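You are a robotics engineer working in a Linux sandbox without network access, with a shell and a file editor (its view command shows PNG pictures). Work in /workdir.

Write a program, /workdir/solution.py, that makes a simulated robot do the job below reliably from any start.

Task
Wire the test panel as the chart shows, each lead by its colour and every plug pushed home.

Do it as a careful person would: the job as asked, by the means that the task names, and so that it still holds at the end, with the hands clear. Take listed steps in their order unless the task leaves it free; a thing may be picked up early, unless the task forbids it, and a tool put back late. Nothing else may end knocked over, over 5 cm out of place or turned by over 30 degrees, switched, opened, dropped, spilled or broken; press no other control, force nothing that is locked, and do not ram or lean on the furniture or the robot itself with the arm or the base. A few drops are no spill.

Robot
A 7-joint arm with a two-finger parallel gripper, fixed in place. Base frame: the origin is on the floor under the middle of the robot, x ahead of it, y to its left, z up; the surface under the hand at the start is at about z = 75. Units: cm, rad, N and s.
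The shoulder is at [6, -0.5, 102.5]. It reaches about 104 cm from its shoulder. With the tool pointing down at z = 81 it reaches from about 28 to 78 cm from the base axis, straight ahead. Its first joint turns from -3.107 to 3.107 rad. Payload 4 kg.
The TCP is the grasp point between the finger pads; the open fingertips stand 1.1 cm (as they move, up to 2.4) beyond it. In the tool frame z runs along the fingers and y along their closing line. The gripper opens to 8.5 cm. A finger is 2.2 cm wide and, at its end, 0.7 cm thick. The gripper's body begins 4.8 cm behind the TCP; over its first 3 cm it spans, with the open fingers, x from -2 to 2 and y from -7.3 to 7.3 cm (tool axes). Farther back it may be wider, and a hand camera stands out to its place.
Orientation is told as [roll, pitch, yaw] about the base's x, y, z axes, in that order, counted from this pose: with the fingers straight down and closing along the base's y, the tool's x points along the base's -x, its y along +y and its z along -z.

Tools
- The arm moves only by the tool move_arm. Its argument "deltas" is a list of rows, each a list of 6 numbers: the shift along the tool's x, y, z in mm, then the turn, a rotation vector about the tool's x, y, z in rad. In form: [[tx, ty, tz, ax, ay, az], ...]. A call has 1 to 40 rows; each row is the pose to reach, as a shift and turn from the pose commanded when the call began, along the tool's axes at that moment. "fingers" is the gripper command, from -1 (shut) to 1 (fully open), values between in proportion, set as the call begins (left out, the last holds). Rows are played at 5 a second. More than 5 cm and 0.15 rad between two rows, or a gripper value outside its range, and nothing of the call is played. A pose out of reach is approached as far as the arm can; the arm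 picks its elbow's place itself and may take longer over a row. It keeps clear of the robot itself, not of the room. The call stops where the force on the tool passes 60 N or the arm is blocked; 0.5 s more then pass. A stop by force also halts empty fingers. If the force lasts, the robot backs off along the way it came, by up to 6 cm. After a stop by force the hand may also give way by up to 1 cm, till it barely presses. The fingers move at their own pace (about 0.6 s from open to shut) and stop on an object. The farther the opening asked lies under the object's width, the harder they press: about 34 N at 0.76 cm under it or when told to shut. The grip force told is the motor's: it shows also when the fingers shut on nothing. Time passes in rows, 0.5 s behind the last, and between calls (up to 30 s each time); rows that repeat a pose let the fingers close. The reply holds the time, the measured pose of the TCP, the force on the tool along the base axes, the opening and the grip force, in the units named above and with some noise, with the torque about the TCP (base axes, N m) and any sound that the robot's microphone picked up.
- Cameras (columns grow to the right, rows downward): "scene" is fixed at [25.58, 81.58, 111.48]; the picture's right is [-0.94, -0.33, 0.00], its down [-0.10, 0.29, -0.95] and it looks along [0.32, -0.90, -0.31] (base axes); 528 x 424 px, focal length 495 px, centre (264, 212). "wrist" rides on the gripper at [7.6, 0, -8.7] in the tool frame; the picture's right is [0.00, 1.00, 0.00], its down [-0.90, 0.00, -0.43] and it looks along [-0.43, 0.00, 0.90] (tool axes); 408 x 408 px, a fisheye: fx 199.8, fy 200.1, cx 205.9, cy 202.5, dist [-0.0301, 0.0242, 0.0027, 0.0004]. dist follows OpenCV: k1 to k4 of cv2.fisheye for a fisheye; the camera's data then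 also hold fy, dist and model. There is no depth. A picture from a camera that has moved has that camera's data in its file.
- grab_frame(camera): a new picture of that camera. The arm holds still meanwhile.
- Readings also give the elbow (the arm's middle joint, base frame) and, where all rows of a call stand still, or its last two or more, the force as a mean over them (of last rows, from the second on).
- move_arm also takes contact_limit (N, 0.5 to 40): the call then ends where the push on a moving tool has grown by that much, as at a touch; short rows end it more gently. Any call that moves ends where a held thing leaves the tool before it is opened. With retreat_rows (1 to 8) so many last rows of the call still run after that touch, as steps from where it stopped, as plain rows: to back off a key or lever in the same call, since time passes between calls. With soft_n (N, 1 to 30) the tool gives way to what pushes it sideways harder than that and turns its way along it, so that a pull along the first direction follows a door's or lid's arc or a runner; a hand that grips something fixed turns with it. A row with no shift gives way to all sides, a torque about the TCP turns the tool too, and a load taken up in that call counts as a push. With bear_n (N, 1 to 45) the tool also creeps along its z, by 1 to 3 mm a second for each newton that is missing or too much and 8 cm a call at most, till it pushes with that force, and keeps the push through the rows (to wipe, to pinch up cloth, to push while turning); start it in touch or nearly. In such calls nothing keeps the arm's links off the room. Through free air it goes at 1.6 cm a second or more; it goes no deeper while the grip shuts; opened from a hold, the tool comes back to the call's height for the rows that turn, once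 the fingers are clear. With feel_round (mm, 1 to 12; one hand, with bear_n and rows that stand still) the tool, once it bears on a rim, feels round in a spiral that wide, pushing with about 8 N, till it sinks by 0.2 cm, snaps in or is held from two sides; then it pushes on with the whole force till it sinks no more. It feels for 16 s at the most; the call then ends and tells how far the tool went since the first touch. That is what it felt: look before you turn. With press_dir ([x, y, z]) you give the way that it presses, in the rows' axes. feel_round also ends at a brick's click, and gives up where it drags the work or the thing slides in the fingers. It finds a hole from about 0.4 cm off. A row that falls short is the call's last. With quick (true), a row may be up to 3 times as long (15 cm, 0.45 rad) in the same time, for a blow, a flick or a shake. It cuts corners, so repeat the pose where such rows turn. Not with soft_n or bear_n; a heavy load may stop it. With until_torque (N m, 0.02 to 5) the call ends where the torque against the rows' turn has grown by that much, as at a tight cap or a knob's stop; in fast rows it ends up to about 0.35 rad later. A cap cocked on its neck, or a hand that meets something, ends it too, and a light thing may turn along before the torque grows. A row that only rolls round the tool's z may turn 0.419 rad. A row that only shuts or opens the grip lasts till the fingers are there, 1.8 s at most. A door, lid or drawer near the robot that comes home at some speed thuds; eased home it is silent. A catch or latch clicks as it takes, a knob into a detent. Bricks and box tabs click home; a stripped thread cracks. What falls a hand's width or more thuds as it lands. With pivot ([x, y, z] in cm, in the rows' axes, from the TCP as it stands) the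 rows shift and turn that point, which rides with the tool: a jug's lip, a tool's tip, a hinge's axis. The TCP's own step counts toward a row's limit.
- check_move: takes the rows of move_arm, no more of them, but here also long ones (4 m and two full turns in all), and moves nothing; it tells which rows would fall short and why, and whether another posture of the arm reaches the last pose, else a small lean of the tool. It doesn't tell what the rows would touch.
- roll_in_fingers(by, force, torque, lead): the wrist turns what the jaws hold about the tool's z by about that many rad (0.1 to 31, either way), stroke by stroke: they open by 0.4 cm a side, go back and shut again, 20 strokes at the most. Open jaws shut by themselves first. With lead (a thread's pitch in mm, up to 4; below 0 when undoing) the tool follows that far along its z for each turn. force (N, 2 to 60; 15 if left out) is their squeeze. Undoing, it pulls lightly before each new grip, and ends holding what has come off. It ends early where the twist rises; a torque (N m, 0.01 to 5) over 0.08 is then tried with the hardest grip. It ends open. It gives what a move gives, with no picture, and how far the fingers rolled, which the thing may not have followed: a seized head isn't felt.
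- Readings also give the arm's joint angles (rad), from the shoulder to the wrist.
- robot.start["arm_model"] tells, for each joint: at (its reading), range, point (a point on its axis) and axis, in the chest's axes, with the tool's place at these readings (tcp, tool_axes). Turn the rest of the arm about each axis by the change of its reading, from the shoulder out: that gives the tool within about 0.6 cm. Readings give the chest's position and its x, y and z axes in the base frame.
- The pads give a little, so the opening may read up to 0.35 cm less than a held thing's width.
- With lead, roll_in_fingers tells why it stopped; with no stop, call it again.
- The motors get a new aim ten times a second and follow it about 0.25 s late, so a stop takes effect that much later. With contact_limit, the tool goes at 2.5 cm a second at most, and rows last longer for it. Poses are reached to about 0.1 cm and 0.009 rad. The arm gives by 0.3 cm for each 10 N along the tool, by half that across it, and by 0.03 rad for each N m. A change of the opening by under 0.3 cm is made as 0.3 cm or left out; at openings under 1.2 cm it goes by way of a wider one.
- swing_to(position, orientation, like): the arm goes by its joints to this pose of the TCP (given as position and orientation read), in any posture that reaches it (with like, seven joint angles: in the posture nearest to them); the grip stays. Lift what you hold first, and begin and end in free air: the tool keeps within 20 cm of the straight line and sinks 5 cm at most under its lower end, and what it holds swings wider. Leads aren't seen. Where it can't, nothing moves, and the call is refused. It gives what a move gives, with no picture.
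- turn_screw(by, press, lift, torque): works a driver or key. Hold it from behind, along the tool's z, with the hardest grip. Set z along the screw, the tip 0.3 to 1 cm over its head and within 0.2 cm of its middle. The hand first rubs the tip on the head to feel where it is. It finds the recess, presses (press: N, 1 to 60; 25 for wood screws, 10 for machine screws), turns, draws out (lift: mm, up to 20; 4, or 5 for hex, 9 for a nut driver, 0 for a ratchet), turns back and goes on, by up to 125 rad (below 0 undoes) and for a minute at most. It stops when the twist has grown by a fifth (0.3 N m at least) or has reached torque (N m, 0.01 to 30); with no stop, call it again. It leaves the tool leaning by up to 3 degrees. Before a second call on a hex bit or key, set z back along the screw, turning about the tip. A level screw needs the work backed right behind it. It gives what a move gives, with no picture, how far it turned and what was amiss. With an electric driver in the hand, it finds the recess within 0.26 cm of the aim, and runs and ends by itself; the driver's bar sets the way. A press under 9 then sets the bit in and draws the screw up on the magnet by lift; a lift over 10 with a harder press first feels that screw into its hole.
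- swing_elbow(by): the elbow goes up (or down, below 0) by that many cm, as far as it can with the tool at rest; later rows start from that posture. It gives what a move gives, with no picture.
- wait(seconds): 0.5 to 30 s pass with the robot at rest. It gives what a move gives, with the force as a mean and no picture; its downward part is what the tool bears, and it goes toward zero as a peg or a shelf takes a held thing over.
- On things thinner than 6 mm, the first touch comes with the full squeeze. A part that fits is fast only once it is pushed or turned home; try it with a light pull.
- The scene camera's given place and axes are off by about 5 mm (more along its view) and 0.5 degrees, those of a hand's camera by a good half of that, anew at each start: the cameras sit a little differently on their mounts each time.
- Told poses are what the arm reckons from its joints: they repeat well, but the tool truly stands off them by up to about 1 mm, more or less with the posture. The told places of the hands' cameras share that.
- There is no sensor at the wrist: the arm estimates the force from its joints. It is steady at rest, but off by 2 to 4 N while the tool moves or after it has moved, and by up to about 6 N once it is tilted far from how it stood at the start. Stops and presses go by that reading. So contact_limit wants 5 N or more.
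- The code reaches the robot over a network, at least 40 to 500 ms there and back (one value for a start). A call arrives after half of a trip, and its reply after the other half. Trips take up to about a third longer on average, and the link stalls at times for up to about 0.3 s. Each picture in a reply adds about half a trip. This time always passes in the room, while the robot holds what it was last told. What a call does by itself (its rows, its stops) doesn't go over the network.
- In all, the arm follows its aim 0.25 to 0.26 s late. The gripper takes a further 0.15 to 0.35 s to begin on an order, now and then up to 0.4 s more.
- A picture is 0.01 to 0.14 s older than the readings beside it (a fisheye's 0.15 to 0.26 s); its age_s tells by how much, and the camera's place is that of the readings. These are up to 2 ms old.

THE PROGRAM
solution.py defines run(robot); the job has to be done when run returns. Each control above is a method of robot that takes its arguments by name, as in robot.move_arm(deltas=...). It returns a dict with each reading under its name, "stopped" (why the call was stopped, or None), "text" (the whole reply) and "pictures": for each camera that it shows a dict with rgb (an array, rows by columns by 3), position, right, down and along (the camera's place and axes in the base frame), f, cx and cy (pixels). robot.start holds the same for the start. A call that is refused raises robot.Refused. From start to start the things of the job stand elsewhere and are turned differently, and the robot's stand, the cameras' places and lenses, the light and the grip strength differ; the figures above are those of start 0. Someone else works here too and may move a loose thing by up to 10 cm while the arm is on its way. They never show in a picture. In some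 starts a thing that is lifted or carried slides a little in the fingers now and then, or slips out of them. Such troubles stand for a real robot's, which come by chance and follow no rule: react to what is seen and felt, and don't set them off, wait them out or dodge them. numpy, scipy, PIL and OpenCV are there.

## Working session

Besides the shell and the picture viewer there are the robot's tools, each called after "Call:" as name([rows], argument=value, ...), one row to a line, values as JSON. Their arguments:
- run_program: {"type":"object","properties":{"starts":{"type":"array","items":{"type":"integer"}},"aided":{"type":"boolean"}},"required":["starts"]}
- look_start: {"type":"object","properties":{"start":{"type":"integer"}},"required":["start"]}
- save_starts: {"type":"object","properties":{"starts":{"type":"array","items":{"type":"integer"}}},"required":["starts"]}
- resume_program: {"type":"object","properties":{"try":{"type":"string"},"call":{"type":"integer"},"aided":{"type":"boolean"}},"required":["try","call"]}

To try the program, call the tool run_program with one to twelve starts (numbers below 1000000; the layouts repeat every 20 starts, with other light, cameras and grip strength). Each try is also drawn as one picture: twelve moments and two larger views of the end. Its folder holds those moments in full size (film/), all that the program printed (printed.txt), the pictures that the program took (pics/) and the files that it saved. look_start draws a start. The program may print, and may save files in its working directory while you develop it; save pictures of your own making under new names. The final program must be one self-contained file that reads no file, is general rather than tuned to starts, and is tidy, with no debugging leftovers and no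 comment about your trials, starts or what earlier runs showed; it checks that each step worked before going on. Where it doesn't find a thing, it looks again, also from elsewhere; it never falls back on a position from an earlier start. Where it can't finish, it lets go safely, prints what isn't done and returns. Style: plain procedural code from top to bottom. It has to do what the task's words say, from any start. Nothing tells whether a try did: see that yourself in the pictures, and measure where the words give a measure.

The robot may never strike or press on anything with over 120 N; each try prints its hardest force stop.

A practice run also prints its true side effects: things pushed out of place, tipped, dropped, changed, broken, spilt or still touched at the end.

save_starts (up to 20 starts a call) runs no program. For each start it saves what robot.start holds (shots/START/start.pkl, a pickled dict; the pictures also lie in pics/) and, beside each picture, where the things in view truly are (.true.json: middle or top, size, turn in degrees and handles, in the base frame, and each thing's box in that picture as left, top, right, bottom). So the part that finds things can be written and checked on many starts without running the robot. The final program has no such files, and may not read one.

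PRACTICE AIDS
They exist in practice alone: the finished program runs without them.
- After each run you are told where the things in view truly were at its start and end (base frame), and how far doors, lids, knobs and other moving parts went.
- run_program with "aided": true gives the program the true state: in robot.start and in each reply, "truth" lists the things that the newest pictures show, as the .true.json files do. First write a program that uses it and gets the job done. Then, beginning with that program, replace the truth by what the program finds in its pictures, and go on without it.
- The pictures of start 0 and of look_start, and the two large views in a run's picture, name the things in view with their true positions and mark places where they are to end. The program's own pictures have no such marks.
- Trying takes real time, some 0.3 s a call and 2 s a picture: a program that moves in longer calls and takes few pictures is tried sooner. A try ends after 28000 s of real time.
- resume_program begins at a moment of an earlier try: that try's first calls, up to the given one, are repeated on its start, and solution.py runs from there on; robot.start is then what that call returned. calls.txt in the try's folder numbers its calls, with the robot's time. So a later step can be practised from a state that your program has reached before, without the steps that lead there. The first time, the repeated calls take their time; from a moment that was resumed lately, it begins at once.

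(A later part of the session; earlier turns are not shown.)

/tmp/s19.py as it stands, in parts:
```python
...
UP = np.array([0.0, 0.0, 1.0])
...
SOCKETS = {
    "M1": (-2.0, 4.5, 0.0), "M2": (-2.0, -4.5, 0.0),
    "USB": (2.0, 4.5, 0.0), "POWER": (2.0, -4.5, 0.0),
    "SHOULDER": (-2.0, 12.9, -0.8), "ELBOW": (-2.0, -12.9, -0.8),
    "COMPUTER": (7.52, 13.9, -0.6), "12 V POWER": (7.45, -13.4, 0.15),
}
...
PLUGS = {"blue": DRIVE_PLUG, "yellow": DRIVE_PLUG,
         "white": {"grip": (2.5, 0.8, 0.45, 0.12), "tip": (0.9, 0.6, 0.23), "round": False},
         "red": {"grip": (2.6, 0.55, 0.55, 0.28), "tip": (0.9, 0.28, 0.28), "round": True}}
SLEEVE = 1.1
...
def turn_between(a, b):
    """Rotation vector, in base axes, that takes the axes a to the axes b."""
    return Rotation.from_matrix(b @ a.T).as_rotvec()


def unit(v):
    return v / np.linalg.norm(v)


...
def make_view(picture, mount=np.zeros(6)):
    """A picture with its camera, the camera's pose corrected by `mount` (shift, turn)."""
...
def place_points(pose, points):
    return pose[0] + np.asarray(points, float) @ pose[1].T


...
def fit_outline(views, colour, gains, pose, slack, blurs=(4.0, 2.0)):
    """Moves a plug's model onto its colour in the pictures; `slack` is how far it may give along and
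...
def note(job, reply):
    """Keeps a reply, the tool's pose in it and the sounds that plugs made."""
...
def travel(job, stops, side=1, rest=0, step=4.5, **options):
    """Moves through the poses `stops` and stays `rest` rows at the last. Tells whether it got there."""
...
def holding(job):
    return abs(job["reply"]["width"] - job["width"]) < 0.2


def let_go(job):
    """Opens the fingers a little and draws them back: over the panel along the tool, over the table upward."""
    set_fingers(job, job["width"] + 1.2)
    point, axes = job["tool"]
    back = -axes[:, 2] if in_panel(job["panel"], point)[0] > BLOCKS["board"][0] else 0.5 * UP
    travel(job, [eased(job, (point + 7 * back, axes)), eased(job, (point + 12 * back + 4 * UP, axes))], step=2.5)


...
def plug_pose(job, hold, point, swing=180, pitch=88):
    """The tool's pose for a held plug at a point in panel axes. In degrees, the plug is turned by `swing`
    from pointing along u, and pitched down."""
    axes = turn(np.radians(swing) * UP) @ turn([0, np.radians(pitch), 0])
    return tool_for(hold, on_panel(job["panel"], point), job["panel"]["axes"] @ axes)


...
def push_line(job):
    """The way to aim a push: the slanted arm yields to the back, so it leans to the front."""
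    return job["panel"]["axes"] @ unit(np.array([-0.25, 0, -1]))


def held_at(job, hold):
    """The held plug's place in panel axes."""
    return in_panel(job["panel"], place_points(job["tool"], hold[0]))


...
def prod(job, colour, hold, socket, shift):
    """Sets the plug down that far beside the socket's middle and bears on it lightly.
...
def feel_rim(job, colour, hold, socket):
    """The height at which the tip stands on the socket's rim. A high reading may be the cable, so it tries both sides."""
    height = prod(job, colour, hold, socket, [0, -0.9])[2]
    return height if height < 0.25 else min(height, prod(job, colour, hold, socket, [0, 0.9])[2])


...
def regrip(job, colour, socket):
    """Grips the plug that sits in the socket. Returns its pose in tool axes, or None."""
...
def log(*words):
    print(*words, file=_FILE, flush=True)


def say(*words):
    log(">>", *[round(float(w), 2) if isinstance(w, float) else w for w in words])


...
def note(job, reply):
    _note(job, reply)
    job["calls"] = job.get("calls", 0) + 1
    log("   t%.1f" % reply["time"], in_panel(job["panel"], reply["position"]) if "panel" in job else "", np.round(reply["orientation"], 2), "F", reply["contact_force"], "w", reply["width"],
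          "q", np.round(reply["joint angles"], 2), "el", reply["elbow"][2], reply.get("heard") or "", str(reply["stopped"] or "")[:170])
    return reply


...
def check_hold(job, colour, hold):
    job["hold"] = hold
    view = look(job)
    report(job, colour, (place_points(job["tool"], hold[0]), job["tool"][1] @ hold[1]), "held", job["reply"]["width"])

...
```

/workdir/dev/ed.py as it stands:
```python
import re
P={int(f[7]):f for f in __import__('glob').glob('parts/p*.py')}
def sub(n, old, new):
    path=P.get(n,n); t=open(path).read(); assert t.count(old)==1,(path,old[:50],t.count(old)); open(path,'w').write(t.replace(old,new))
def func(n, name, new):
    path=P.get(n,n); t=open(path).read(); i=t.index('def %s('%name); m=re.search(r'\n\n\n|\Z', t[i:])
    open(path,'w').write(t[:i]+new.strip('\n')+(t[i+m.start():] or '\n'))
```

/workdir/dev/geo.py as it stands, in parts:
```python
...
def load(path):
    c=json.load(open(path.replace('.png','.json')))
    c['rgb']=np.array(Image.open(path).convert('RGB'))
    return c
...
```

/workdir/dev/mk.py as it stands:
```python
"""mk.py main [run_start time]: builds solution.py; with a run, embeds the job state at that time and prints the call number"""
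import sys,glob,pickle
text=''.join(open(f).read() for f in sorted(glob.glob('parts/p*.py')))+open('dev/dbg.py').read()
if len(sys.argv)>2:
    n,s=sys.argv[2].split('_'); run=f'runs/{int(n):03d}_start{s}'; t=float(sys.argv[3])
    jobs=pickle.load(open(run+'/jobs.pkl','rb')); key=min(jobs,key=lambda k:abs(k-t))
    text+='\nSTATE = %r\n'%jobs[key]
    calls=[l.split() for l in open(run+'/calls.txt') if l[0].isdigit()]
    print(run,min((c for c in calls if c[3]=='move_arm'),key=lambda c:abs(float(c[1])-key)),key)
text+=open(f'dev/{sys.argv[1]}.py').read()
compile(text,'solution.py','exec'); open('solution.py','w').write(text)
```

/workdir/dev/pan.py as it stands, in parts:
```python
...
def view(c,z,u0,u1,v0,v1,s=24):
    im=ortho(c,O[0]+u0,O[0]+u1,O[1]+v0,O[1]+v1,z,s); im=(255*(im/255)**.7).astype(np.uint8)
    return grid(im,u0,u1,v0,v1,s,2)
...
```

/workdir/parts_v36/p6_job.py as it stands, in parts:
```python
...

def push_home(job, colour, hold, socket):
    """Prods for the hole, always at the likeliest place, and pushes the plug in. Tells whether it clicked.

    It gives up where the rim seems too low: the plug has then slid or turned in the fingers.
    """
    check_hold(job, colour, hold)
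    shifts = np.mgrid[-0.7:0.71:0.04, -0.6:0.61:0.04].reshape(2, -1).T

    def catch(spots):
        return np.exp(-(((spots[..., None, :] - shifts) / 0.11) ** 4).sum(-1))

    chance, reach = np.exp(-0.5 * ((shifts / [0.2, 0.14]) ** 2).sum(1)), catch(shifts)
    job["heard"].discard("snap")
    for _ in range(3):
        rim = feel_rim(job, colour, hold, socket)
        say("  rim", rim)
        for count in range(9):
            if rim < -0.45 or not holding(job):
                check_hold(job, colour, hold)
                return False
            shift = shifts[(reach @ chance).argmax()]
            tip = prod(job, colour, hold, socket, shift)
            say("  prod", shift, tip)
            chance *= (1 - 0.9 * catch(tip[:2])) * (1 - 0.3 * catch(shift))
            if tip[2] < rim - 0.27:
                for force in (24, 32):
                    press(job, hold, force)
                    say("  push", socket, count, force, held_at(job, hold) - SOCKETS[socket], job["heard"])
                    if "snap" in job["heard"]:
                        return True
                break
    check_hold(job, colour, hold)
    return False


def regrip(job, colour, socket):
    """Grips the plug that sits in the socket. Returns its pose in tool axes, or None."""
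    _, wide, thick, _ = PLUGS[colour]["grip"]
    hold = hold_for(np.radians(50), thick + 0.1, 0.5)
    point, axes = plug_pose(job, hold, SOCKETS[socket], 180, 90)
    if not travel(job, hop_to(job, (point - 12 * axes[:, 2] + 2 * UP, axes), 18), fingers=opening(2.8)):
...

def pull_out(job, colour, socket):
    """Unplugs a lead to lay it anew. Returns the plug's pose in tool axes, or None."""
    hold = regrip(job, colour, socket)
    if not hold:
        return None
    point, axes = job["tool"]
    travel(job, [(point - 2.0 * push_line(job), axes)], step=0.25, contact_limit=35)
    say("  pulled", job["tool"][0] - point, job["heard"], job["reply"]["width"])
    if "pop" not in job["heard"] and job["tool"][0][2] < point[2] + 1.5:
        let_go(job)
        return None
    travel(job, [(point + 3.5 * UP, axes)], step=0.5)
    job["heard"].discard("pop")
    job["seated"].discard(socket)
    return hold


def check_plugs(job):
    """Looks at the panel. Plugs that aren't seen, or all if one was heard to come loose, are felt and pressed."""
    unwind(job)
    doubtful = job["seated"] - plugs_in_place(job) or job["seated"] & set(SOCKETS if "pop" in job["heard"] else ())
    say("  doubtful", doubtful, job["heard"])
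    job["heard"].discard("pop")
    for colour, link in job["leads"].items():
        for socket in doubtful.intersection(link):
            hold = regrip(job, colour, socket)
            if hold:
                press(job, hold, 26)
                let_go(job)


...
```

View /workdir/pics/a.png

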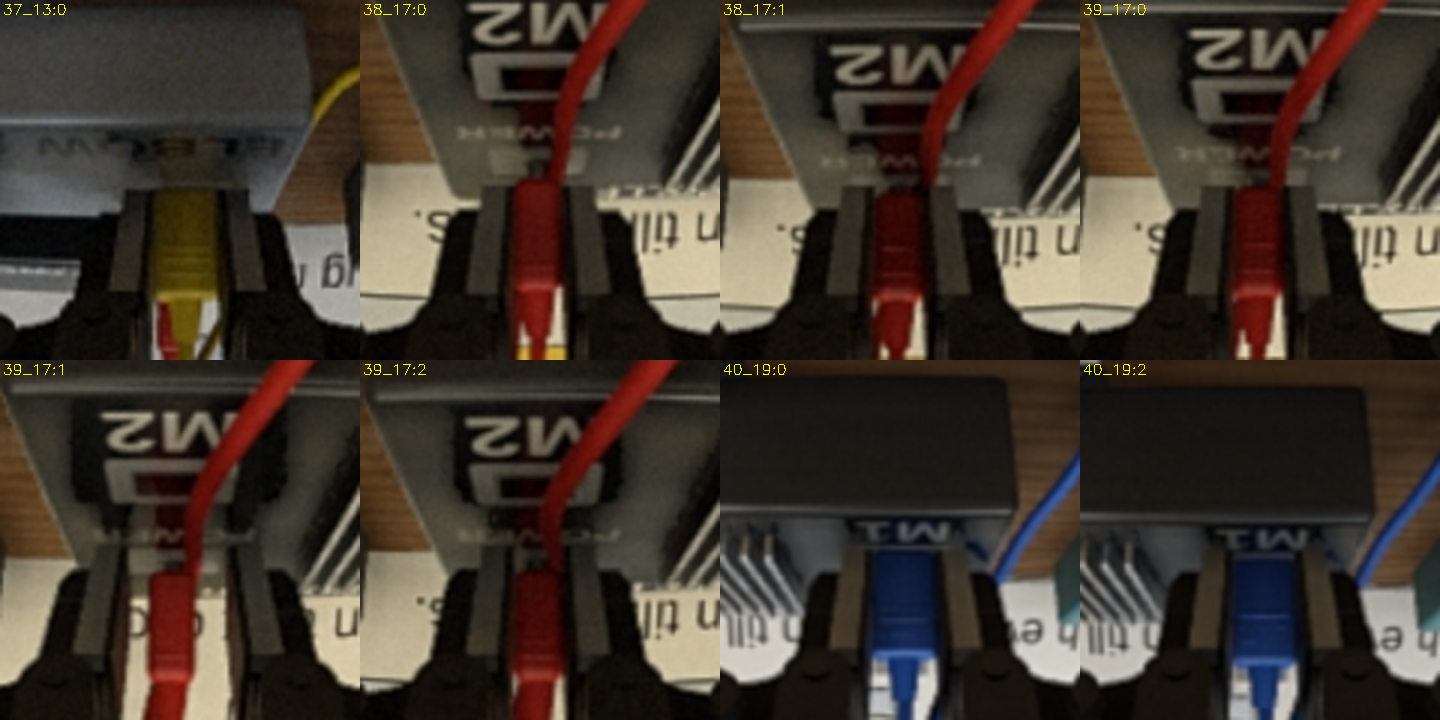

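```bash
cd /workdir && cat dev/lib.py | head -30; cat > dev/t14.py <<'E'
import sys,glob,pickle
exec(''.join(open(f).read() for f in sorted(glob.glob('parts/p*.py'))))
np.set_printoptions(precision=2,suppress=True,linewidth=200)
res={}
for run in sorted(sum([glob.glob(f'runs/{r}_*') for r in ('036','037','038','039','040')],[])):
    sh=pickle.load(open(run+'/shots.pkl','rb')); ev=pickle.load(open(run+'/events.pkl','rb'))
    for tag,colour,pose,n in ev:
        if tag!='held' or abs(pose[1][2,0])<0.97: continue
        c=sh[n]; view=make_view(c,c['mount']); L=PLUGS[colour]
        ts=[t for t in c['truth'] if t['name']==colour+' plug']
        if not ts: continue
        mid=place_points(pose,[(L['tip'][0]-L['grip'][0]-SLEEVE)/2,0,0])
        t=min(ts,key=lambda t:np.linalg.norm(mid-t['centre'])); err=(mid-t['centre'])@pose[1]
        seen,match=fit_outline([view],colour,c['gains'],pose,[1,0.3,0.01,0.01,0.01,0.1],(3.0,2.0))
        d=((pose[0]-seen[0])@pose[1])[0]
        ray=unit(mid-view['at'])@pose[1]
        res.setdefault(colour,[]).append((run[5:],n,err[0],err[2],d,match,ray[0]/ray[2]))
for colour,r in res.items():
    a=np.array([x[2:] for x in r]); e=a[:,2]-a[:,0]; e2=a[:,2]-(a[:,0]-a[:,1]*a[:,4])
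    print(colour,len(a),'mean %.2f sd %.2f'%(e.mean(),e.std()),'| with n: %.2f %.2f'%(e2.mean(),e2.std()),'match',a[:,3].min().round(2),np.median(a[:,3]).round(2),'slope',a[:,4].mean().round(2))
    for x,y in zip(r,e2):
        if abs(y-np.median(e2))>0.1 or not x[0].startswith('036'): print('   ',x[0],x[1],np.array(x[2:]),round(y,2))
E
python3 dev/t14.py
```

```text
import glob,pickle,json,sys,time
from geo import save,montage
for f in sorted(glob.glob('/workdir/parts/p*.py')): exec(compile(open(f).read(),f,'exec'))
def start(i): return pickle.load(open(f'/workdir/shots/{i}/start.pkl','rb'))
def rundir(n): return glob.glob(f'/workdir/runs/{n:03d}_*')[0]
def say(*a): print(*a)
white 25 mean 0.88 sd 0.55 | with n: 0.88 0.56 match 0.41 0.67 slope -0.19
    036_start10 15 [-0.16  0.04 -0.26  0.61 -0.25] -0.11
    036_start10 21 [ 0.09  0.15 -0.06  0.52 -0.26] -0.19
    036_start10 28 [ 0.08  0.03  0.4   0.64 -0.25] 0.32
    036_start11 13 [-0.01  0.1   1.1   0.73 -0.25] 1.08
    036_start11 20 [-0.04 -0.13  1.21  0.65 -0.05] 1.25
    036_start13 13 [-0.1   0.08  1.12  0.76 -0.23] 1.21
    036_start13 20 [ 0.   -0.1   1.54  0.81 -0.23] 1.56
    036_start16 13 [-0.05  0.09  0.57  0.63 -0.22] 0.61
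    036_start16 20 [-0.02 -0.14  0.17  0.41 -0.18] 0.21
    036_start17 13 [-0.11  0.03  0.47  0.64 -0.23] 0.58
    036_start17 20 [ 0.02 -0.08  0.48  0.62 -0.23] 0.48
    036_start18 13 [-0.01  0.04  0.33  0.65 -0.26] 0.34
    036_start18 20 [-0.01 -0.09  0.37  0.52 -0.13] 0.39
    036_start19 13 [ 0.04  0.05  1.42  0.74 -0.03] 1.37
    036_start19 20 [-0.09 -0.14  1.39  0.78 -0.23] 1.51
    036_start22 20 [ 0.1   0.05  1.15  0.76 -0.21] 1.04
    036_start25 13 [-0.07  0.06  1.49  0.73 -0.21] 1.54
    036_start25 20 [-0.07 -0.1   1.73  0.79 -0.02] 1.8
    036_start34 13 [-0.1   0.05  0.64  0.64 -0.23] 0.72
    036_start34 20 [-0.01 -0.16  1.42  0.73 -0.1 ] 1.45
    036_start8 13 [-0.25 -0.    0.32  0.52 -0.23] 0.58
    036_start8 20 [-0.35 -0.31  1.43  0.75 -0.05] 1.8
red 31 mean -0.03 sd 0.30 | with n: -0.03 0.31 match 0.56 0.96 slope -0.21
    036_start11 36 [-0.11 -0.1   0.02  0.97 -0.25] 0.15
    036_start16 29 [-0.03  0.15 -0.16  0.85 -0.23] -0.16
    036_start16 36 [ 0.2  -0.02  0.08  0.94 -0.15] -0.11
    036_start17 29 [ 0.42 -0.17  0.3   0.64 -0.23] -0.09
    036_start19 28 [-0.08 -0.01  0.09  0.93 -0.23] 0.17
    036_start25 29 [-0.2   0.01  0.01  0.98 -0.01] 0.22
    036_start25 36 [-0.18 -0.09 -0.02  0.99 -0.21] 0.17
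    036_start34 28 [-0.15 -0.07 -0.01  0.98 -0.23] 0.15
    036_start8 29 [-0.09  0.01  0.06  0.89 -0.23] 0.15
    038_start17 0 [-0.16  0.06 -0.22  0.73 -0.23] -0.07
    038_start17 1 [ 0.19  0.13  0.08  0.58 -0.23] -0.14
    039_start17 0 [ 0.02  0.12 -0.05  0.65 -0.23] -0.1
    039_start17 1 [ 0.6   0.24 -0.98  0.57 -0.23] -1.63
    039_start17 2 [ 0.51  0.3   0.34  0.56 -0.23] -0.24
blue 30 mean 0.08 sd 0.12 | with n: 0.07 0.13 match 0.85 0.92 slope -0.18
    036_start10 60 [-0.03  0.01 -0.07  0.97 -0.12] -0.04
    036_start11 45 [-0.18  0.07  0.1   0.89 -0.26] 0.26
    036_start13 44 [-0.17  0.05  0.06  0.88 -0.25] 0.21
    036_start16 45 [ 0.04  0.02 -0.01  0.92 -0.22] -0.06
    036_start16 51 [-0.08  0.14 -0.11  0.94 -0.24] -0.07
    036_start16 57 [ 0.05  0.11 -0.05  0.88 -0.25] -0.13
    036_start16 64 [ 0.15 -0.05  0.02  0.92 -0.23] -0.11
    036_start19 44 [-0.13  0.13  0.17  0.92 -0.24] 0.27
    036_start8 45 [-0.17  0.05  0.06  0.92 -0.23] 0.22
    040_start19 0 [-0.01  0.2  -0.06  0.91 -0.24] -0.09
    040_start19 1 [ 0.27  0.27  0.15  0.93 -0.24] -0.19
    040_start19 2 [ 0.21  0.37  0.11  0.92 -0.24] -0.19
yellow 28 mean 0.07 sd 0.08 | with n: 0.06 0.08 match 0.94 0.97 slope -0.15
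    036_start11 61 [-0.17  0.08  0.03  0.98 -0.25] 0.18
    036_start13 61 [-0.11 -0.05  0.05  0.97 -0.24] 0.17
    036_start16 72 [ 0.06  0.05 -0.07  0.97 -0.24] -0.13
    036_start16 79 [ 0.11 -0.03 -0.03  0.96 -0.23] -0.14
    037_start13 0 [-0.02  0.04  0.14  0.97 -0.24] 0.15
```

```bash
cd /workdir && grep -a "doubtful\|shares" runs/03[36]_*/log.txt | sed 's/runs\///; s/\/log.txt:>>//' | cut -c1-190 | grep -v "doubtful set() set\|doubtful set() {'snap'}"; grep -a -B1 "pulled" runs/03[36]_*/log.txt | cut -c1-200; grep -a "regrip" runs/03[36]_*/log.txt | cut -c1-200
```

```text
033_start0 shares {'M1': 1.0, 'M2': 1.0, 'USB': 0.98, 'POWER': 1.0, 'SHOULDER': 1.0, 'ELBOW': 1.0, 'COMPUTER': 0.69, '12 V POWER': 1.0}
033_start1 shares {'M1': 1.0, 'M2': 1.0, 'USB': 0.97, 'POWER': 1.0, 'SHOULDER': 1.0, 'ELBOW': 1.0, 'COMPUTER': 0.8, '12 V POWER': 1.0}
033_start12 shares {'M1': 1.0, 'M2': 1.0, 'USB': 1.0, 'POWER': 1.0, 'SHOULDER': 1.0, 'ELBOW': 1.0, 'COMPUTER': 0.93, '12 V POWER': 1.0}
033_start15 shares {'M1': 1.0, 'M2': 1.0, 'USB': 1.0, 'POWER': 1.0, 'SHOULDER': 1.0, 'ELBOW': 1.0, 'COMPUTER': 0.81, '12 V POWER': 0.99}
033_start3 shares {'M1': 1.0, 'M2': 1.0, 'USB': 1.0, 'POWER': 1.0, 'SHOULDER': 1.0, 'ELBOW': 1.0, 'COMPUTER': 0.88, '12 V POWER': 1.0}
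033_start6 shares {'M1': 1.0, 'M2': 1.0, 'USB': 0.94, 'POWER': 1.0, 'SHOULDER': 1.0, 'ELBOW': 1.0, 'COMPUTER': 0.93, '12 V POWER': 1.0}
033_start7 shares {'M1': 1.0, 'M2': 1.0, 'USB': 1.0, 'POWER': 1.0, 'SHOULDER': 1.0, 'ELBOW': 1.0, 'COMPUTER': 0.94, '12 V POWER': 1.0}
033_start9 shares {'M1': 1.0, 'M2': 1.0, 'USB': 1.0, 'POWER': 1.0, 'SHOULDER': 1.0, 'ELBOW': 1.0, 'COMPUTER': 0.87, '12 V POWER': 1.0}
036_start10 shares {'M1': 1.0, 'M2': 1.0, 'USB': 1.0, 'POWER': 1.0, 'SHOULDER': 1.0, 'ELBOW': 1.0, 'COMPUTER': 0.99, '12 V POWER': 1.0}
036_start11 shares {'M1': 1.0, 'M2': 1.0, 'USB': 1.0, 'POWER': 1.0, 'SHOULDER': 1.0, 'ELBOW': 1.0, 'COMPUTER': 0.92, '12 V POWER': 0.99}
036_start13 shares {'M1': 1.0, 'M2': 1.0, 'USB': 1.0, 'POWER': 1.0, 'SHOULDER': 1.0, 'ELBOW': 1.0, 'COMPUTER': 1.0, '12 V POWER': 1.0}
036_start16 shares {'M1': 1.0, 'M2': 1.0, 'USB': 1.0, 'POWER': 1.0, 'SHOULDER': 1.0, 'ELBOW': 1.0, 'COMPUTER': 0.99, '12 V POWER': 0.99}
036_start17 shares {'M1': 0.0, 'M2': 0.0, 'USB': 1.0, 'POWER': 0.88, 'SHOULDER': 0.0, 'ELBOW': 0.0, 'COMPUTER': 1.0, '12 V POWER': 0.99}
036_start17   doubtful {'USB', '12 V POWER', 'COMPUTER', 'POWER'} {'snap', 'pop'}
036_start17 shares {'M1': 1.0, 'M2': 1.0, 'USB': 1.0, 'POWER': 0.97, 'SHOULDER': 1.0, 'ELBOW': 1.0, 'COMPUTER': 0.98, '12 V POWER': 0.99}
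036_start18 shares {'M1': 1.0, 'M2': 1.0, 'USB': 1.0, 'POWER': 1.0, 'SHOULDER': 1.0, 'ELBOW': 1.0, 'COMPUTER': 0.97, '12 V POWER': 1.0}
036_start19 shares {'M1': 1.0, 'M2': 1.0, 'USB': 1.0, 'POWER': 1.0, 'SHOULDER': 1.0, 'ELBOW': 1.0, 'COMPUTER': 0.92, '12 V POWER': 1.0}
036_start22 shares {'M1': 1.0, 'M2': 1.0, 'USB': 1.0, 'POWER': 1.0, 'SHOULDER': 1.0, 'ELBOW': 1.0, 'COMPUTER': 0.86, '12 V POWER': 0.97}
036_start24 shares {'M1': 1.0, 'M2': 1.0, 'USB': 1.0, 'POWER': 1.0, 'SHOULDER': 1.0, 'ELBOW': 1.0, 'COMPUTER': 1.0, '12 V POWER': 0.99}
036_start25 shares {'M1': 1.0, 'M2': 1.0, 'USB': 1.0, 'POWER': 1.0, 'SHOULDER': 1.0, 'ELBOW': 1.0, 'COMPUTER': 0.87, '12 V POWER': 1.0}
036_start34 shares {'M1': 1.0, 'M2': 1.0, 'USB': 1.0, 'POWER': 1.0, 'SHOULDER': 1.0, 'ELBOW': 1.0, 'COMPUTER': 0.78, '12 V POWER': 0.89}
036_start8 shares {'M1': 1.0, 'M2': 1.0, 'USB': 1.0, 'POWER': 1.0, 'SHOULDER': 1.0, 'ELBOW': 1.0, 'COMPUTER': 0.87, '12 V POWER': 1.0}
runs/033_start0/log.txt-   t538.6 [ -3.17 -12.81   4.15] [ 0.  -0.7  0. ] F [-2.6, -2.0, 1.2] w 1.52 q [-0.85  1.01 -1.1   2.05  2.11  0.71  1.56] el 125.29 pop 
runs/033_start0/log.txt:>>   pulled [0.52 0.08 1.95] {'pop', 'snap'} 1.52
--
runs/033_start1/log.txt-   t779.2 [0.7  4.54 5.08] [ 0.  -0.7  0. ] F [-0.5, -1.3, -1.8] w 1.6 q [ 0.24  0.83 -0.31  1.61  1.53  0.46  1.42] el 130.99 pop 
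runs/033_start1/log.txt:>>   pulled [0.54 0.01 1.98] {'snap', 'pop'} 1.6
--
runs/033_start1/log.txt-   t853.7 [0.67 4.56 4.95] [-0.  -0.7 -0. ] F [0.9, -1.4, -0.2] w 1.6 q [ 0.31  0.82 -0.2   1.61  1.49  0.4   1.4 ] el 131.3 pop 
runs/033_start1/log.txt:>>   pulled [0.45 0.06 1.92] {'snap', 'pop'} 1.6
--
runs/033_start15/log.txt-   t551.6 [ -3.15 -12.85   4.26] [-0.  -0.7  0. ] F [1.1, 1.2, 0.3] w 1.48 q [ 0.03  0.71  0.25  1.92  0.89 -0.29  2.3 ] el 134.31 pop 
runs/033_start15/log.txt:>>   pulled [0.52 0.05 2.04] {'snap', 'pop'} 1.48
--
runs/033_start3/log.txt-   t588.0 [ -3.12 -12.84   4.13] [ 0.   -0.7  -1.57] F [-0.2, 1.7, -2.3] w 1.5 q [-1.85  0.73 -0.5   2.05  2.34  0.44  0.89] el 134.0 pop 
runs/033_start3/log.txt:>>   pulled [ 0.04 -0.49  1.88] {'pop', 'snap'} 1.5
--
runs/033_start6/log.txt-   t1016.8 [ -3.11 -12.78   4.22] [-0.   -0.7  -1.56] F [-0.1, 1.9, 3.3] w 1.48 q [-1.6   0.7  -0.33  2.03  2.28  0.41  0.79] el 134.93 pop 
runs/033_start6/log.txt:>>   pulled [ 0.13 -0.56  2.  ] {'snap', 'pop'} 1.48
--
runs/033_start9/log.txt-   t570.7 [ -3.28 -12.86   4.17] [ 0.  -0.7 -0. ] F [-0.2, 1.7, 5.4] w 1.47 q [ 0.59  0.74  0.69  2.11  0.78 -0.44  2.09] el 133.42 pop 
runs/033_start9/log.txt:>>   pulled [0.41 0.01 1.92] {'snap', 'pop'} 1.47
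--
runs/036_start10/log.txt-   t139.2 [0.67 4.5  4.99] [-0.  -0.7  0. ] F [1.8, -0.4, -0.9] w 1.61 q [ 0.79  0.78  0.49  1.81  0.25 -0.    2.36] el 132.39 pop 
runs/036_start10/log.txt:>>   pulled [ 0.5  -0.01  1.97] {'snap', 'pop'} 1.61
--
runs/036_start16/log.txt-   t439.1 [-3.1   4.58  4.99] [ 0.01 -0.7   0.  ] F [-2.2, 0.9, 1.5] w 1.48 q [0.84 0.74 0.35 1.82 1.4  0.16 1.14] el 133.38 pop 
runs/036_start16/log.txt:>>   pulled [0.5  0.11 1.92] {'snap', 'pop'} 1.48
--
runs/036_start16/log.txt-   t509.3 [-3.14  4.48  4.96] [-0.  -0.7  0. ] F [-1.4, 0.5, -0.1] w 1.48 q [0.75 0.73 0.21 1.82 1.5  0.26 1.09] el 133.8 pop 
runs/036_start16/log.txt:>>   pulled [ 0.5  -0.04  1.95] {'snap', 'pop'} 1.48
--
runs/036_start25/log.txt-   t591.9 [ -3.14 -12.97   4.17] [ 0.   -0.7  -1.58] F [-0.3, 1.9, -0.1] w 1.51 q [-0.83  0.79  0.81  2.05  0.92 -0.43  1.82] el 131.7 pop 
runs/036_start25/log.txt:>>   pulled [-0.02 -0.47  1.91] {'snap', 'pop'} 1.51
--
runs/036_start8/log.txt-   t440.6 [-3.2   4.5   5.03] [ 0.01 -0.7  -0.  ] F [-1.9, -2.2, -2.1] w 1.47 q [0.7  0.77 0.38 1.76 1.22 0.06 1.43] el 132.59 pop 
runs/036_start8/log.txt:>>   pulled [0.47 0.05 2.03] {'snap', 'pop'} 1.47
runs/033_start0/log.txt:>>   regrip ELBOW 1.52 [-0.04  0.01 -0.01]
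runs/033_start1/log.txt:>>   regrip USB 1.6 [-0.04  0.03  0.09]
runs/033_start1/log.txt:>>   regrip USB 1.6 [ 0.02 -0.    0.02]
runs/033_start15/log.txt:>>   regrip ELBOW 1.48 [-0.02  0.    0.01]
runs/033_start3/log.txt:>>   regrip ELBOW 1.53 [ 0.01 -0.04  0.04]
runs/033_start6/log.txt:>>   regrip ELBOW 1.48 [-0.01  0.02  0.01]
runs/033_start9/log.txt:>>   regrip ELBOW 1.47 [-0.04  0.03  0.05]
runs/036_start10/log.txt:>>   regrip USB 1.61 [-0.02  0.01  0.01]
runs/036_start16/log.txt:>>   regrip M1 1.48 [ 0.05 -0.03  0.06]
runs/036_start16/log.txt:>>   regrip M1 1.51 [0.01 0.02 0.  ]
runs/036_start17/log.txt:>>   regrip USB 1.6 [0.03 0.   0.03]
runs/036_start17/log.txt:>>   regrip COMPUTER 1.6 [-0.01 -0.    0.11]
runs/036_start17/log.txt:>>   regrip POWER 1.25 [-0.01  0.55  0.13]
runs/036_start17/log.txt:>>   regrip 12 V POWER 1.09 [-0.03 -0.02 -0.05]
runs/036_start25/log.txt:>>   regrip ELBOW 1.51 [-0.05 -0.04  0.05]
runs/036_start8/log.txt:>>   regrip M1 1.47 [-0.01 -0.05 -0.01]
```

```bash
cd /workdir && cut -c1-130 runs/040_start19/log.txt | tail -32; cut -c1-130 runs/037_start13/log.txt | tail -8
```

```text
   t384.4 [-3.75  3.54  4.16] [-0.   -0.67 -1.58] F [0.0, 2.7, 6.0] w 1.51 q [-1.05  0.7   0.08  1.9   1.8   0.25  0.93] el 134.69
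   t386.2 [-3.68  4.58  4.79] [-0.   -0.66 -1.57] F [-0.8, -0.4, 2.4] w 1.48 q [-1.01  0.69  0.12  1.87  1.63  0.22  1.08] el 134.
   t387.7 [-3.72  4.46  4.42] [-0.   -0.66 -1.57] F [0.5, 1.0, 3.2] w 1.48 q [-1.01  0.7   0.11  1.88  1.68  0.22  1.04] el 134.71
   t391.3 [-3.8   4.45  3.54] [ 0.   -0.68 -1.58] F [0.2, -1.8, 4.8] w 1.48 q [-1.05  0.72  0.06  1.9   1.85  0.27  0.86] el 134.2
   t400.1 [-4.04  4.5   2.75] [-0.   -0.68 -1.57] F [-2.2, 1.3, 21.6] w 1.48 q [-1.03  0.73  0.07  1.91  1.97  0.28  0.74] el 133.
>> 20 0.12 [-0.07 -0.05 -0.49] [-0.3   0.   -0.07] [-1. -2. 22.] [-0.002, -0.681, -1.569] {'snap'} 8.8 
>> [shot 0]
>>   held [-2.3  4.5  1.2] rpy  err(d,w,n) [-0.01  0.03  0.2 ] yaw 0.0 tilt 1.0 1.48
   t402.2 [-3.99  4.49  2.79] [ 0.   -0.67 -1.57] F [-0.4, 0.6, 20.9] w 1.48 q [-1.02  0.73  0.11  1.9   1.92  0.24  0.78] el 133.
   t404.9 [-3.95  4.52  2.76] [ 0.   -0.67 -1.57] F [-0.1, 0.9, 2.0] w 2.49 q [-1.02  0.73  0.1   1.9   1.92  0.24  0.78] el 133.7
   t406.6 [-4.06  4.51  2.64] [ 0.   -0.64 -1.56] F [1.7, -2.6, 10.9] w 2.49 q [-0.98  0.73  0.18  1.88  1.82  0.18  0.87] el 133.
>> [shot 1]
>>   held [-2.4  4.5  1. ] rpy  err(d,w,n) [0.27 0.01 0.27] yaw 0.4 tilt 2.1 2.49
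>> open
   t408.8 [-4.15  4.55  2.67] [ 0.   -0.64 -1.57] F [0.5, -1.9, 11.4] w 1.91 q [-0.96  0.73  0.2   1.88  1.78  0.16  0.91] el 133.
   t410.2 [-4.18  4.57  2.67] [ 0.   -0.64 -1.57] F [0.4, -0.6, 10.9] w 1.65 q [-0.96  0.73  0.2   1.88  1.78  0.16  0.9 ] el 133.
   t412.5 [-4.18  4.5   2.68] [-0.   -0.64 -1.57] F [0.8, 1.5, 11.0] w 1.48 q [-0.95  0.73  0.21  1.88  1.78  0.16  0.9 ] el 133.7
   t421.3 [-4.19  4.51  2.66] [ 0.   -0.67 -1.57] F [-0.1, -0.3, 21.0] w 1.48 q [-1.02  0.73  0.1   1.9   1.93  0.25  0.77] el 133
>> 20 0.05 [-0.07 -0.05 -0.49] [-0.49  0.02 -0.18] [ 0. -0. 21.] [0.002, -0.667, -1.573] {'snap'} 21.2 
>> [shot 2]
>>   held [-2.4  4.5  1.1] rpy  err(d,w,n) [0.21 0.02 0.37] yaw -0.1 tilt 0.8 1.48
   t424.6 [-4.19  4.51  2.66] [ 0.   -0.66 -1.57] F [-0.4, 0.9, 4.2] w 2.67 q [-1.01  0.73  0.11  1.9   1.93  0.24  0.78] el 133.8
   t426.9 [-11.95   4.43  14.91] [-0.   -0.65 -1.57] F [0.2, 0.9, 1.9] w 2.67 q [-1.03  0.37 -0.04  2.    1.08  0.4   1.62] el 141
   t574.8 [ -3.83 -13.81   3.48] [ 0.   -0.67  0.  ] F [-0.7, 0.7, -1.1] w 1.48 q [ 0.35  0.67  0.39  2.1   0.58 -0.31  2.41] el 1
   t576.6 [ -3.77 -12.85   3.99] [-0.01 -0.66 -0.  ] F [-0.7, -2.3, -1.4] w 1.48 q [ 0.39  0.65  0.39  2.08  0.56 -0.26  2.4 ] el 
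   t578.0 [ -3.78 -12.88   3.77] [ 0.   -0.66  0.  ] F [-0.5, -0.7, 0.1] w 1.48 q [ 0.38  0.66  0.39  2.09  0.56 -0.29  2.4 ] el 1
   t582.0 [ -3.88 -12.92   2.57] [ 0.   -0.67 -0.  ] F [0.6, -0.2, 1.0] w 1.48 q [ 0.4   0.7   0.43  2.11  0.54 -0.35  2.41] el 13
   t590.0 [ -4.   -12.9    1.92] [ 0.  -0.7  0. ] F [3.7, -0.5, 19.2] w 1.48 q [ 0.44  0.74  0.48  2.14  0.48 -0.43  2.44] el 133.
>> 20 0 [-0.06 -0.01 -0.7 ] [-0.11  0.   -0.1 ] [ 4. -1. 19.] [0.002, -0.701, 0.002] {'snap'} 8.0 
>> [shot 0]
>>   held [ -2.1 -12.9   0.3] rpy  err(d,w,n) [-0.02  0.03  0.04] yaw 0.2 tilt -0.8 1.48
```

```bash
cd /workdir && grep -n -A3 "TRAILS" parts_v33/p1_geom.py; grep -n -A22 "^def trail" parts_v33/p6_job.py; python3 dev/sm.py 33 0 1 3 6 7 9 12 15;  python3 dev/sm.py 36 8 10 11 13 16 17 18 19 22 24 25 34
```

```text
61:TRAILS = {
62-    "USB": [(30, 7, 4.4, 0, 172), (30, -3.5, -3, -2, 183), (24, 9, 8, 2, 165), (27, 4, 4, 2.5, 180), (25, -2, -3, -2, 188)],
63-    "POWER": [(30, 8.4, 5.9, 1.5, 172), (30, 7, 4.4, 0, 172), (30, -3.5, -3, -2, 183)],
64-    "M1": [(26, 6, 3.5, 0, 172), (20, 9.5, 9, 2, 165), (26, -3.4, -2.8, -2, 183), (21, 2, 3, 2, 175), (20, -4, -5, -2, 192)],
225:def trail(job, hold, socket, way):
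226-    """Lifts the whole lead and draws it to the socket in one of the TRAILS; its far plug stays on the table."""
227-    (u, v, w), (ahead, left, midway, aside, swing) = SOCKETS[socket], way
228-    point, axes = job["tool"]
229-    start = in_panel(job["panel"], point)
230-    stops = [plug_pose(job, hold, [u - share * ahead, v + np.interp(share, [0, 0.58, 1], [aside, midway, left]), height], swing, pitch)
231-             for share, height, pitch in ((0.7, 22, 50), (1, 22, 20), (0.86, 15.5, 25), (0.58, 8.5, 40), (0.23, 5, 73), (0, w + 4.5, 85))]
232-    if start[0] > BLOCKS["board"][0] and abs(start[1]) < 20:
233-        lift = [plug_pose(job, hold, [-8, start[1], 13], 180, 70), stops[0]]
234-    else:
235-        lift = [(point + 8 * UP, tool_axes(heading_of(axes))), plug_pose(job, hold, [-20, v + 12, 21], 90, 50)]
236-    travel(job, lift + [eased(job, stops[1])], rest=8, step=3)
237-    say("  trail", way)
238-    peek(job, "hang")
239-    stops = stops[2:] + [plug_pose(job, hold, [u, v, w + 2.4])]
240-    return holding(job) and travel(job, [eased(job, pose) for pose in stops], step=1.5)
241-
242-
243-def carry(job, hold, socket):
244-    """Brings the second plug from the table to above its socket."""
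245-    u, v, w = SOCKETS[socket]
246-    between = (v + in_panel(job["panel"], job["tool"][0])[1]) / 2
247-    ways = [([-11, between, 6], 170, 55), ([-7, v, 7], 180, 85), ([u, v, 5], 180, 88), ([u, v, w + 2.4], 180, 88)]
0 
  WHI: #5a T30/7-IN; #14b (-14,7)r-1p24h164-IN3; 
  RED: #21a T30/8.4-IN; #30b (-13,0)r-1p13h155-IN; 
  BLU: #37a T26/6-IN; #46b (-17,8)r-14p13h174-IN2; 
  YEL: #53a T20/9.5-IN; #62b (-14,-7)r89p7h137-noplan; #65b PULL-T20/15-IN; #68b (-13,-4)r-1p8h150-IN;
1 
  WHI: #5a d4-T30/7-T30/-3.5-FAIL60!!; #18a d2-T24/9-IN; #27b (-14,9)r19p5h136-d3-badgrip1.84; #31b (-14,9)r51p4h130-noplan; #35b PULL-T27/4-IN; #38b (-15,3)r25p10h154-noplan; #41b PULL-T25/-2-IN7; #44b (-15,-1)r-1p10h160-IN; 
  RED: #51a T30/8.4-IN; #60b (-14,-1)r-1p13h154-IN; 
  BLU: #67a T26/6-IN; #76b (-17,7)r-13p13h182-IN; 
  YEL: #83a T20/9.5-IN; #91b (-17,-9)r0p11h169-IN;
3 
  WHI: #5a T30/7-IN2; #14b (-14,7)r-9p22h170-IN; 
  RED: #21a T30/8.4-IN; #29b (-11,3)r0p23h148-IN; 
  BLU: #36a T26/6-IN; #45b (-16,10)r-1p10h169-IN; 
  YEL: #52a T20/9.5-IN; #61b (-12,-7)r91p3h182-noplan; #64b PULL-T20/15-IN; #67b (-14,-1)r16p18h167-IN;
6 
  WHI: #5a T30/7-IN; #14b (-15,8)r-5p19h165-IN3; 
  RED: #21a T30/8.4-IN; #30b (-15,-1)r66p16h159-IN4; 
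  BLU: #37a T26/6-IN; #46b (-16,8)r-4p10h177-FAIL30; #54b (-20,7)r1p4h183-FAIL9!!!!!!; #62b (-21,6)r1p19h195-IN2; 
  YEL: #69a T20/9.5-IN; #77b (-15,-7)r90p6h146-noplan; #80b PULL-T20/15-IN; #83b (-15,-5)r1p6h157-IN2;
7 
  WHI: #5a T30/7-IN; #16b (-13,9)r-1p12h172-IN2; 
  RED: #23a T30/8.4-IN; #31b (-15,2)r-3p14h171-IN; 
  BLU: #38a T26/6-IN2!!; #47b (-16,7)r-10p13h181-IN2; 
  YEL: #54a T20/9.5-IN; #63b (-14,-7)r30p8h145-d4-IN2;
9 
  WHI: #5a T30/7-IN2; #14b (-14,7)r-1p24h164-IN2; 
  RED: #21a T30/8.4-IN2!; #29b (-14,1)r-1p20h170-IN; 
  BLU: #36a T26/6-IN; #45b (-16,8)r-14p13h171-IN3!; 
  YEL: #52a T20/9.5-IN; #61b (-12,-8)r91p3h181-noplan; #64b PULL-T20/15-IN; #67b (-15,-1)r44p13h166-d4-IN6!!!!;
12 
  WHI: #5a T30/7-T30/-3.5-FAIL60!!; #18a T24/9-IN; #27b (-13,12)r-8p16h161-IN; 
  RED: #34a T30/8.4-IN; #42b (-14,-2)r-1p14h161-IN; 
  BLU: #50a T26/6-IN; #59b (-16,9)r-7p12h172-IN; 
  YEL: #66a T20/9.5-IN; #74b (-15,-8)r1p1h178-IN;
15 
  WHI: #5a d3-T30/7-IN2; #14b (-14,8)r-2p25h167-IN2; 
  RED: #21a T30/8.4-IN; #30b (-14,1)r-1p21h169-IN; 
  BLU: #37a T26/6-IN; #45b (-17,9)r-2p3h179-d2-IN; 
  YEL: #52a T20/9.5-IN; #61b (-12,-7)r91p4h181-noplan; #64b PULL-T20/15-IN; #67b (-13,1)r38p21h158-d4-IN;
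8 
  WHI: #5a T30/7.5-IN; #14b (-12,8)r0p7h179-d4-IN3; 
  RED: #21a T30/8.4-IN; #30b (-14,0)r0p21h174-d5-IN2; 
  BLU: #37a T26/6.5-IN; #46b (-15,13)r-2p-5h156-d4-badgrip1.2; #50b (-15,14)r100p-5h160-noplan; #53b PULL-T20/9.5-IN; #56b (-14,13)r0p16h171-IN; 
  YEL: #63a T20/15-IN; #71b (-12,-3)r-5p3h149-IN;
10 
  WHI: #5a d2-T30/7.5-IN; #16b (-12,9)r-43p3h177-noplan; #19b PULL-T30/-3.5-IN; #22b (-14,4)r-9p23h177-IN2; 
  RED: #29a T30/8.4-IN; #38b (-14,-1)r-1p11h162-IN; 
  BLU: #45a T26/6.5-IN; #54b (-17,9)r4p2h174-IN5!!!!; 
  YEL: #61a T20/15-IN; #69b (-13,-4)r-3p3h151-IN;
11 
  WHI: #5a T30/7.5-IN; #14b (-12,8)r1p9h181-IN2; 
  RED: #21a T30/8.4-IN; #30b (-14,2)r2p21h186-IN2; 
  BLU: #37a T26/6.5-IN; #46b (-17,8)r-10p12h173-IN; 
  YEL: #53a T20/15-IN; #62b (-12,0)r-7p3h139-d3-IN;
13 
  WHI: #5a T30/7.5-IN; #14b (-13,9)r-1p16h166-IN5!!; 
  RED: #21a T30/8.4-IN!; #29b (-14,1)r-1p21h169-IN; 
  BLU: #36a T26/6.5-IN; #45b (-16,8)r1p0h178-IN; 
  YEL: #52a T20/15-T20/12-IN5!!!!!!!; #64b (-14,-4)r-2p3h155-IN;
16 
  WHI: #5a T30/7.5-IN; #14b (-15,8)r0p22h168-d3-IN2; 
  RED: #21a T30/8.4-IN!; #30b (-14,1)r70p11h156-IN; 
  BLU: #37a T26/6.5-IN; #46b (-16,9)r116p10h180-noplan; #49b PULL-T20/9.5-IN; #52b (-16,13)r113p5h162-noplan; #55b PULL-T26/-3.4-IN; #58b (-18,2)r1p11h181-IN2; 
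  YEL: #65a T20/15-IN; #73b (-13,-1)r11p22h175-IN;
17 
  WHI: #5a T30/7.5-IN; #14b (-15,4)r-2p21h180-IN2; 
  RED: #21a T30/8.4-T26/4-IN13!!!!!!; #32b (-13,-2)r22p20h175-IN2-DOUBT{'USB', '12 V POWER', 'COMPUTER', 'POWER'}; 
  BLU: #41a T26/6.5-IN; #50b (-14,10)r-4p0h172-IN; 
  YEL: #57a T20/15-IN; #66b (-13,-1)r0p20h174-IN;
18 
  WHI: #5a T30/7.5-IN2; #14b (-12,9)r0p11h171-IN; 
  RED: #21a T30/8.4-IN; #29b (-13,0)r-1p14h157-IN; 
  BLU: #36a T26/6.5-IN2!!; #45b (-16,9)r0p0h177-IN; 
  YEL: #52a T20/15-LOST; #60a T20/12-IN3!!; #69b (-13,-4)r-41p21h168-IN;
19 
  WHI: #5a d2-T30/7.5-IN; #14b (-12,10)r0p16h168-IN; 
  RED: #21a T30/8.4-IN; #29b (-14,-1)r0p21h176-IN; 
  BLU: #36a T26/6.5-IN7!!!!; #45b (-17,12)r-27p1h167-d5-IN3; 
  YEL: #52a T20/15-IN2!!; #60b (-13,-3)r-8p3h150-IN;
22 
  WHI: #5a T30/7.5-IN; #14b (-13,9)r0p11h168-IN2; 
  RED: #21a T30/8.4-IN; #29b (-13,0)r0p13h157-IN2; 
  BLU: #37a T26/6.5-IN; #46b (-16,9)r0p0h176-IN; 
  YEL: #53a T20/15-IN2!; #62b (-12,-3)r-7p3h150-IN;
24 
  WHI: #5a T30/7.5-IN; #14b (-14,7)r-2p23h173-IN2; 
  RED: #21a T30/8.4-IN; #30b (-14,1)r0p21h170-IN; 
  BLU: #37a T26/6.5-IN; #46b (-17,8)r0p11h168-IN; 
  YEL: #53a T20/15-IN; #62b (-13,-4)r0p3h151-IN;
25 
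  WHI: #5a T30/7.5-IN; #14b (-12,8)r0p11h174-IN; 
  RED: #21a T30/8.4-IN; #30b (-15,2)r22p25h182-IN; 
  BLU: #37a T26/6.5-IN; #48b (-16,9)r0p0h179-IN; 
  YEL: #55a T20/15-IN; #63b (-8,-2)r0p-25h3-nofit; #65b (-8,-2)r147p-42h5-noplan; #67b PULL-T20/12-IN!; #70b (-12,-2)r8p23h186-IN!;
34 
  WHI: #5a T30/7.5-IN; #14b (-14,9)r1p15h169-IN2; 
  RED: #21a T30/8.4-IN; #29b (-13,4)r-2p22h167-d2-IN; 
  BLU: #36a T26/6.5-IN; #45b (-16,9)r-1p0h177-d2-IN; 
  YEL: #52a T20/15-IN; #60b (-13,-3)r-10p4h150-IN;
```

```bash
cd /workdir && python3 - <<'E'
import sys; sys.path.insert(0,'dev')
from ed import *
sub(1,'"POWER": [(30, 8.4, 5.9, 1.5, 172),','"POWER": [(30, 8.0, 5.0, 0.3, 174),')
func(6,'press','''
def press(job, hold, swing=0.0):
    """Bears down on a plug in its socket, rocking it by up to that angle. Returns the place that it comes to."""
    axes = job["tool"][1]
    upright = turn_between(axes, plug_pose(job, hold, held_at(job, hold))[1]) @ axes
    rocks = np.interp(np.arange(40), [7, 11, 18, 25, 30, 34, 37], [0, 1, -1, 0.7, -0.5, 0.25, 0]) if swing else np.zeros(25)
    rows = [[0, 0, 0, *(upright + [0, swing * share, 0]).tolist()] for share in rocks]
    note(job, job["robot"].move_arm(deltas=rows, bear_n=21, press_dir=(push_line(job) @ axes).tolist(), pivot=hold[0].tolist()))
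    return held_at(job, hold)


def withdraw(job):
    """Draws the held plug out of its socket. Tells whether it came."""
    point, axes = job["tool"]
    travel(job, [(point - 2.0 * push_line(job), axes)], step=0.25, contact_limit=35)
    say("  pulled", job["tool"][0] - point, job["heard"], job["reply"]["width"])
    came = "pop" in job["heard"] or job["tool"][0][2] > point[2] + 1.5
    job["heard"] -= {"pop", "snap"}
    return came
''')
func(6,'push_home','''
def push_home(job, colour, hold, socket):
    """Prods for the hole, always at the likeliest place, and pushes the plug in.

    Tells whether it clicked and sank by the length of its tip. A plug that jams is rocked, which straightens it
    but lets it slide in the fingers, so it is drawn out and measured anew. A rim that seems too low ends the search.
    """
    check_hold(job, colour, hold)
    shifts = np.mgrid[-0.9:0.91:0.04, -0.6:0.61:0.04].reshape(2, -1).T

    def catch(spots):
        return np.exp(-(((spots[..., None, :] - shifts) / 0.11) ** 4).sum(-1))

    def around(spot):
        return np.exp(-0.5 * (((shifts - spot) / [0.2, 0.14]) ** 2).sum(1))

    chance, reach = around(0), catch(shifts)
    job["heard"].discard("snap")
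    for _ in range(4):
        rim = feel_rim(job, colour, hold, socket)
        say("  rim", rim)
        for count in range(8):
            if rim < -0.45 or not holding(job):
                check_hold(job, colour, hold)
                return False
            shift = shifts[(reach @ chance).argmax()]
            tip = prod(job, colour, hold, socket, shift)
            say("  prod", shift, tip)
            chance *= (1 - 0.9 * catch(tip[:2])) * (1 - 0.3 * catch(shift))
            if tip[2] < rim - 0.27:
                place = press(job, hold) - SOCKETS[socket]
                say("  push", socket, count, "%.2f" % (place[2] - rim), place, job["heard"], job["reply"]["contact_force"] @ job["panel"]["axes"])
                check_hold(job, colour, hold)
                if "snap" in job["heard"] and place[2] < rim - 0.02:
                    return True
                place = press(job, hold, 0.12) - SOCKETS[socket]
                say("  rock", socket, count, "%.2f" % (place[2] - rim), place, job["heard"], job["reply"]["contact_force"] @ job["panel"]["axes"])
                check_hold(job, colour, hold)
                chance = around(place[:2] + [0.1, 0])
                withdraw(job)
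                break
    check_hold(job, colour, hold)
    return False
''')
func(6,'pull_out','''
def pull_out(job, colour, socket):
    """Unplugs a lead to lay it anew. Returns the plug's pose in tool axes, or None."""
    hold = regrip(job, colour, socket)
    if not hold:
        return None
    point, axes = job["tool"]
    if not withdraw(job):
        let_go(job)
        return None
    travel(job, [(point + 3.5 * UP, axes)], step=0.5)
    job["seated"].discard(socket)
    return hold
''')
sub(6,'''                press(job, hold, 26)
                let_go(job)
''','''                press(job, hold, 0.06)
                let_go(job)
            else:
                job["seated"].discard(socket)
''')
E
python3 dev/mk.py main3
cat > dev/pu.py <<'E'
"""pu.py RUN starts: each press: socket, depth below the rim reading, snap, true height, in-hand errors"""
import sys,re
for s in sys.argv[2:]:
    t=open(f'runs/{int(sys.argv[1]):03d}_start{s}/log.txt').read(); out=[]
    for m in re.finditer(r'>>   (push|rock) (.*?) (\d) (-?\d\.\d\d) \[(.*?)\] (set\(\)|\{.*?\}) \[(.*?)\]\n.*\n>>   held .*?err\(d,w,n\) \[(.*?)\] yaw \S+ tilt (\S+)',t):
        z=float(m[5].split()[2]); d=float(m[8].split()[0])
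        out.append('%s%s %s%s(%.2f)'%('R:' if m[1]=='rock' else '',m[2][:3],m[4],'+' if 'snap' in m[6] else '_',z+d)+('' if 'snap' in m[6] and m[1]=='push' else 't%s'%m[9]))
    print(s,'  '.join(out))
E
```

```text
(no output)
```

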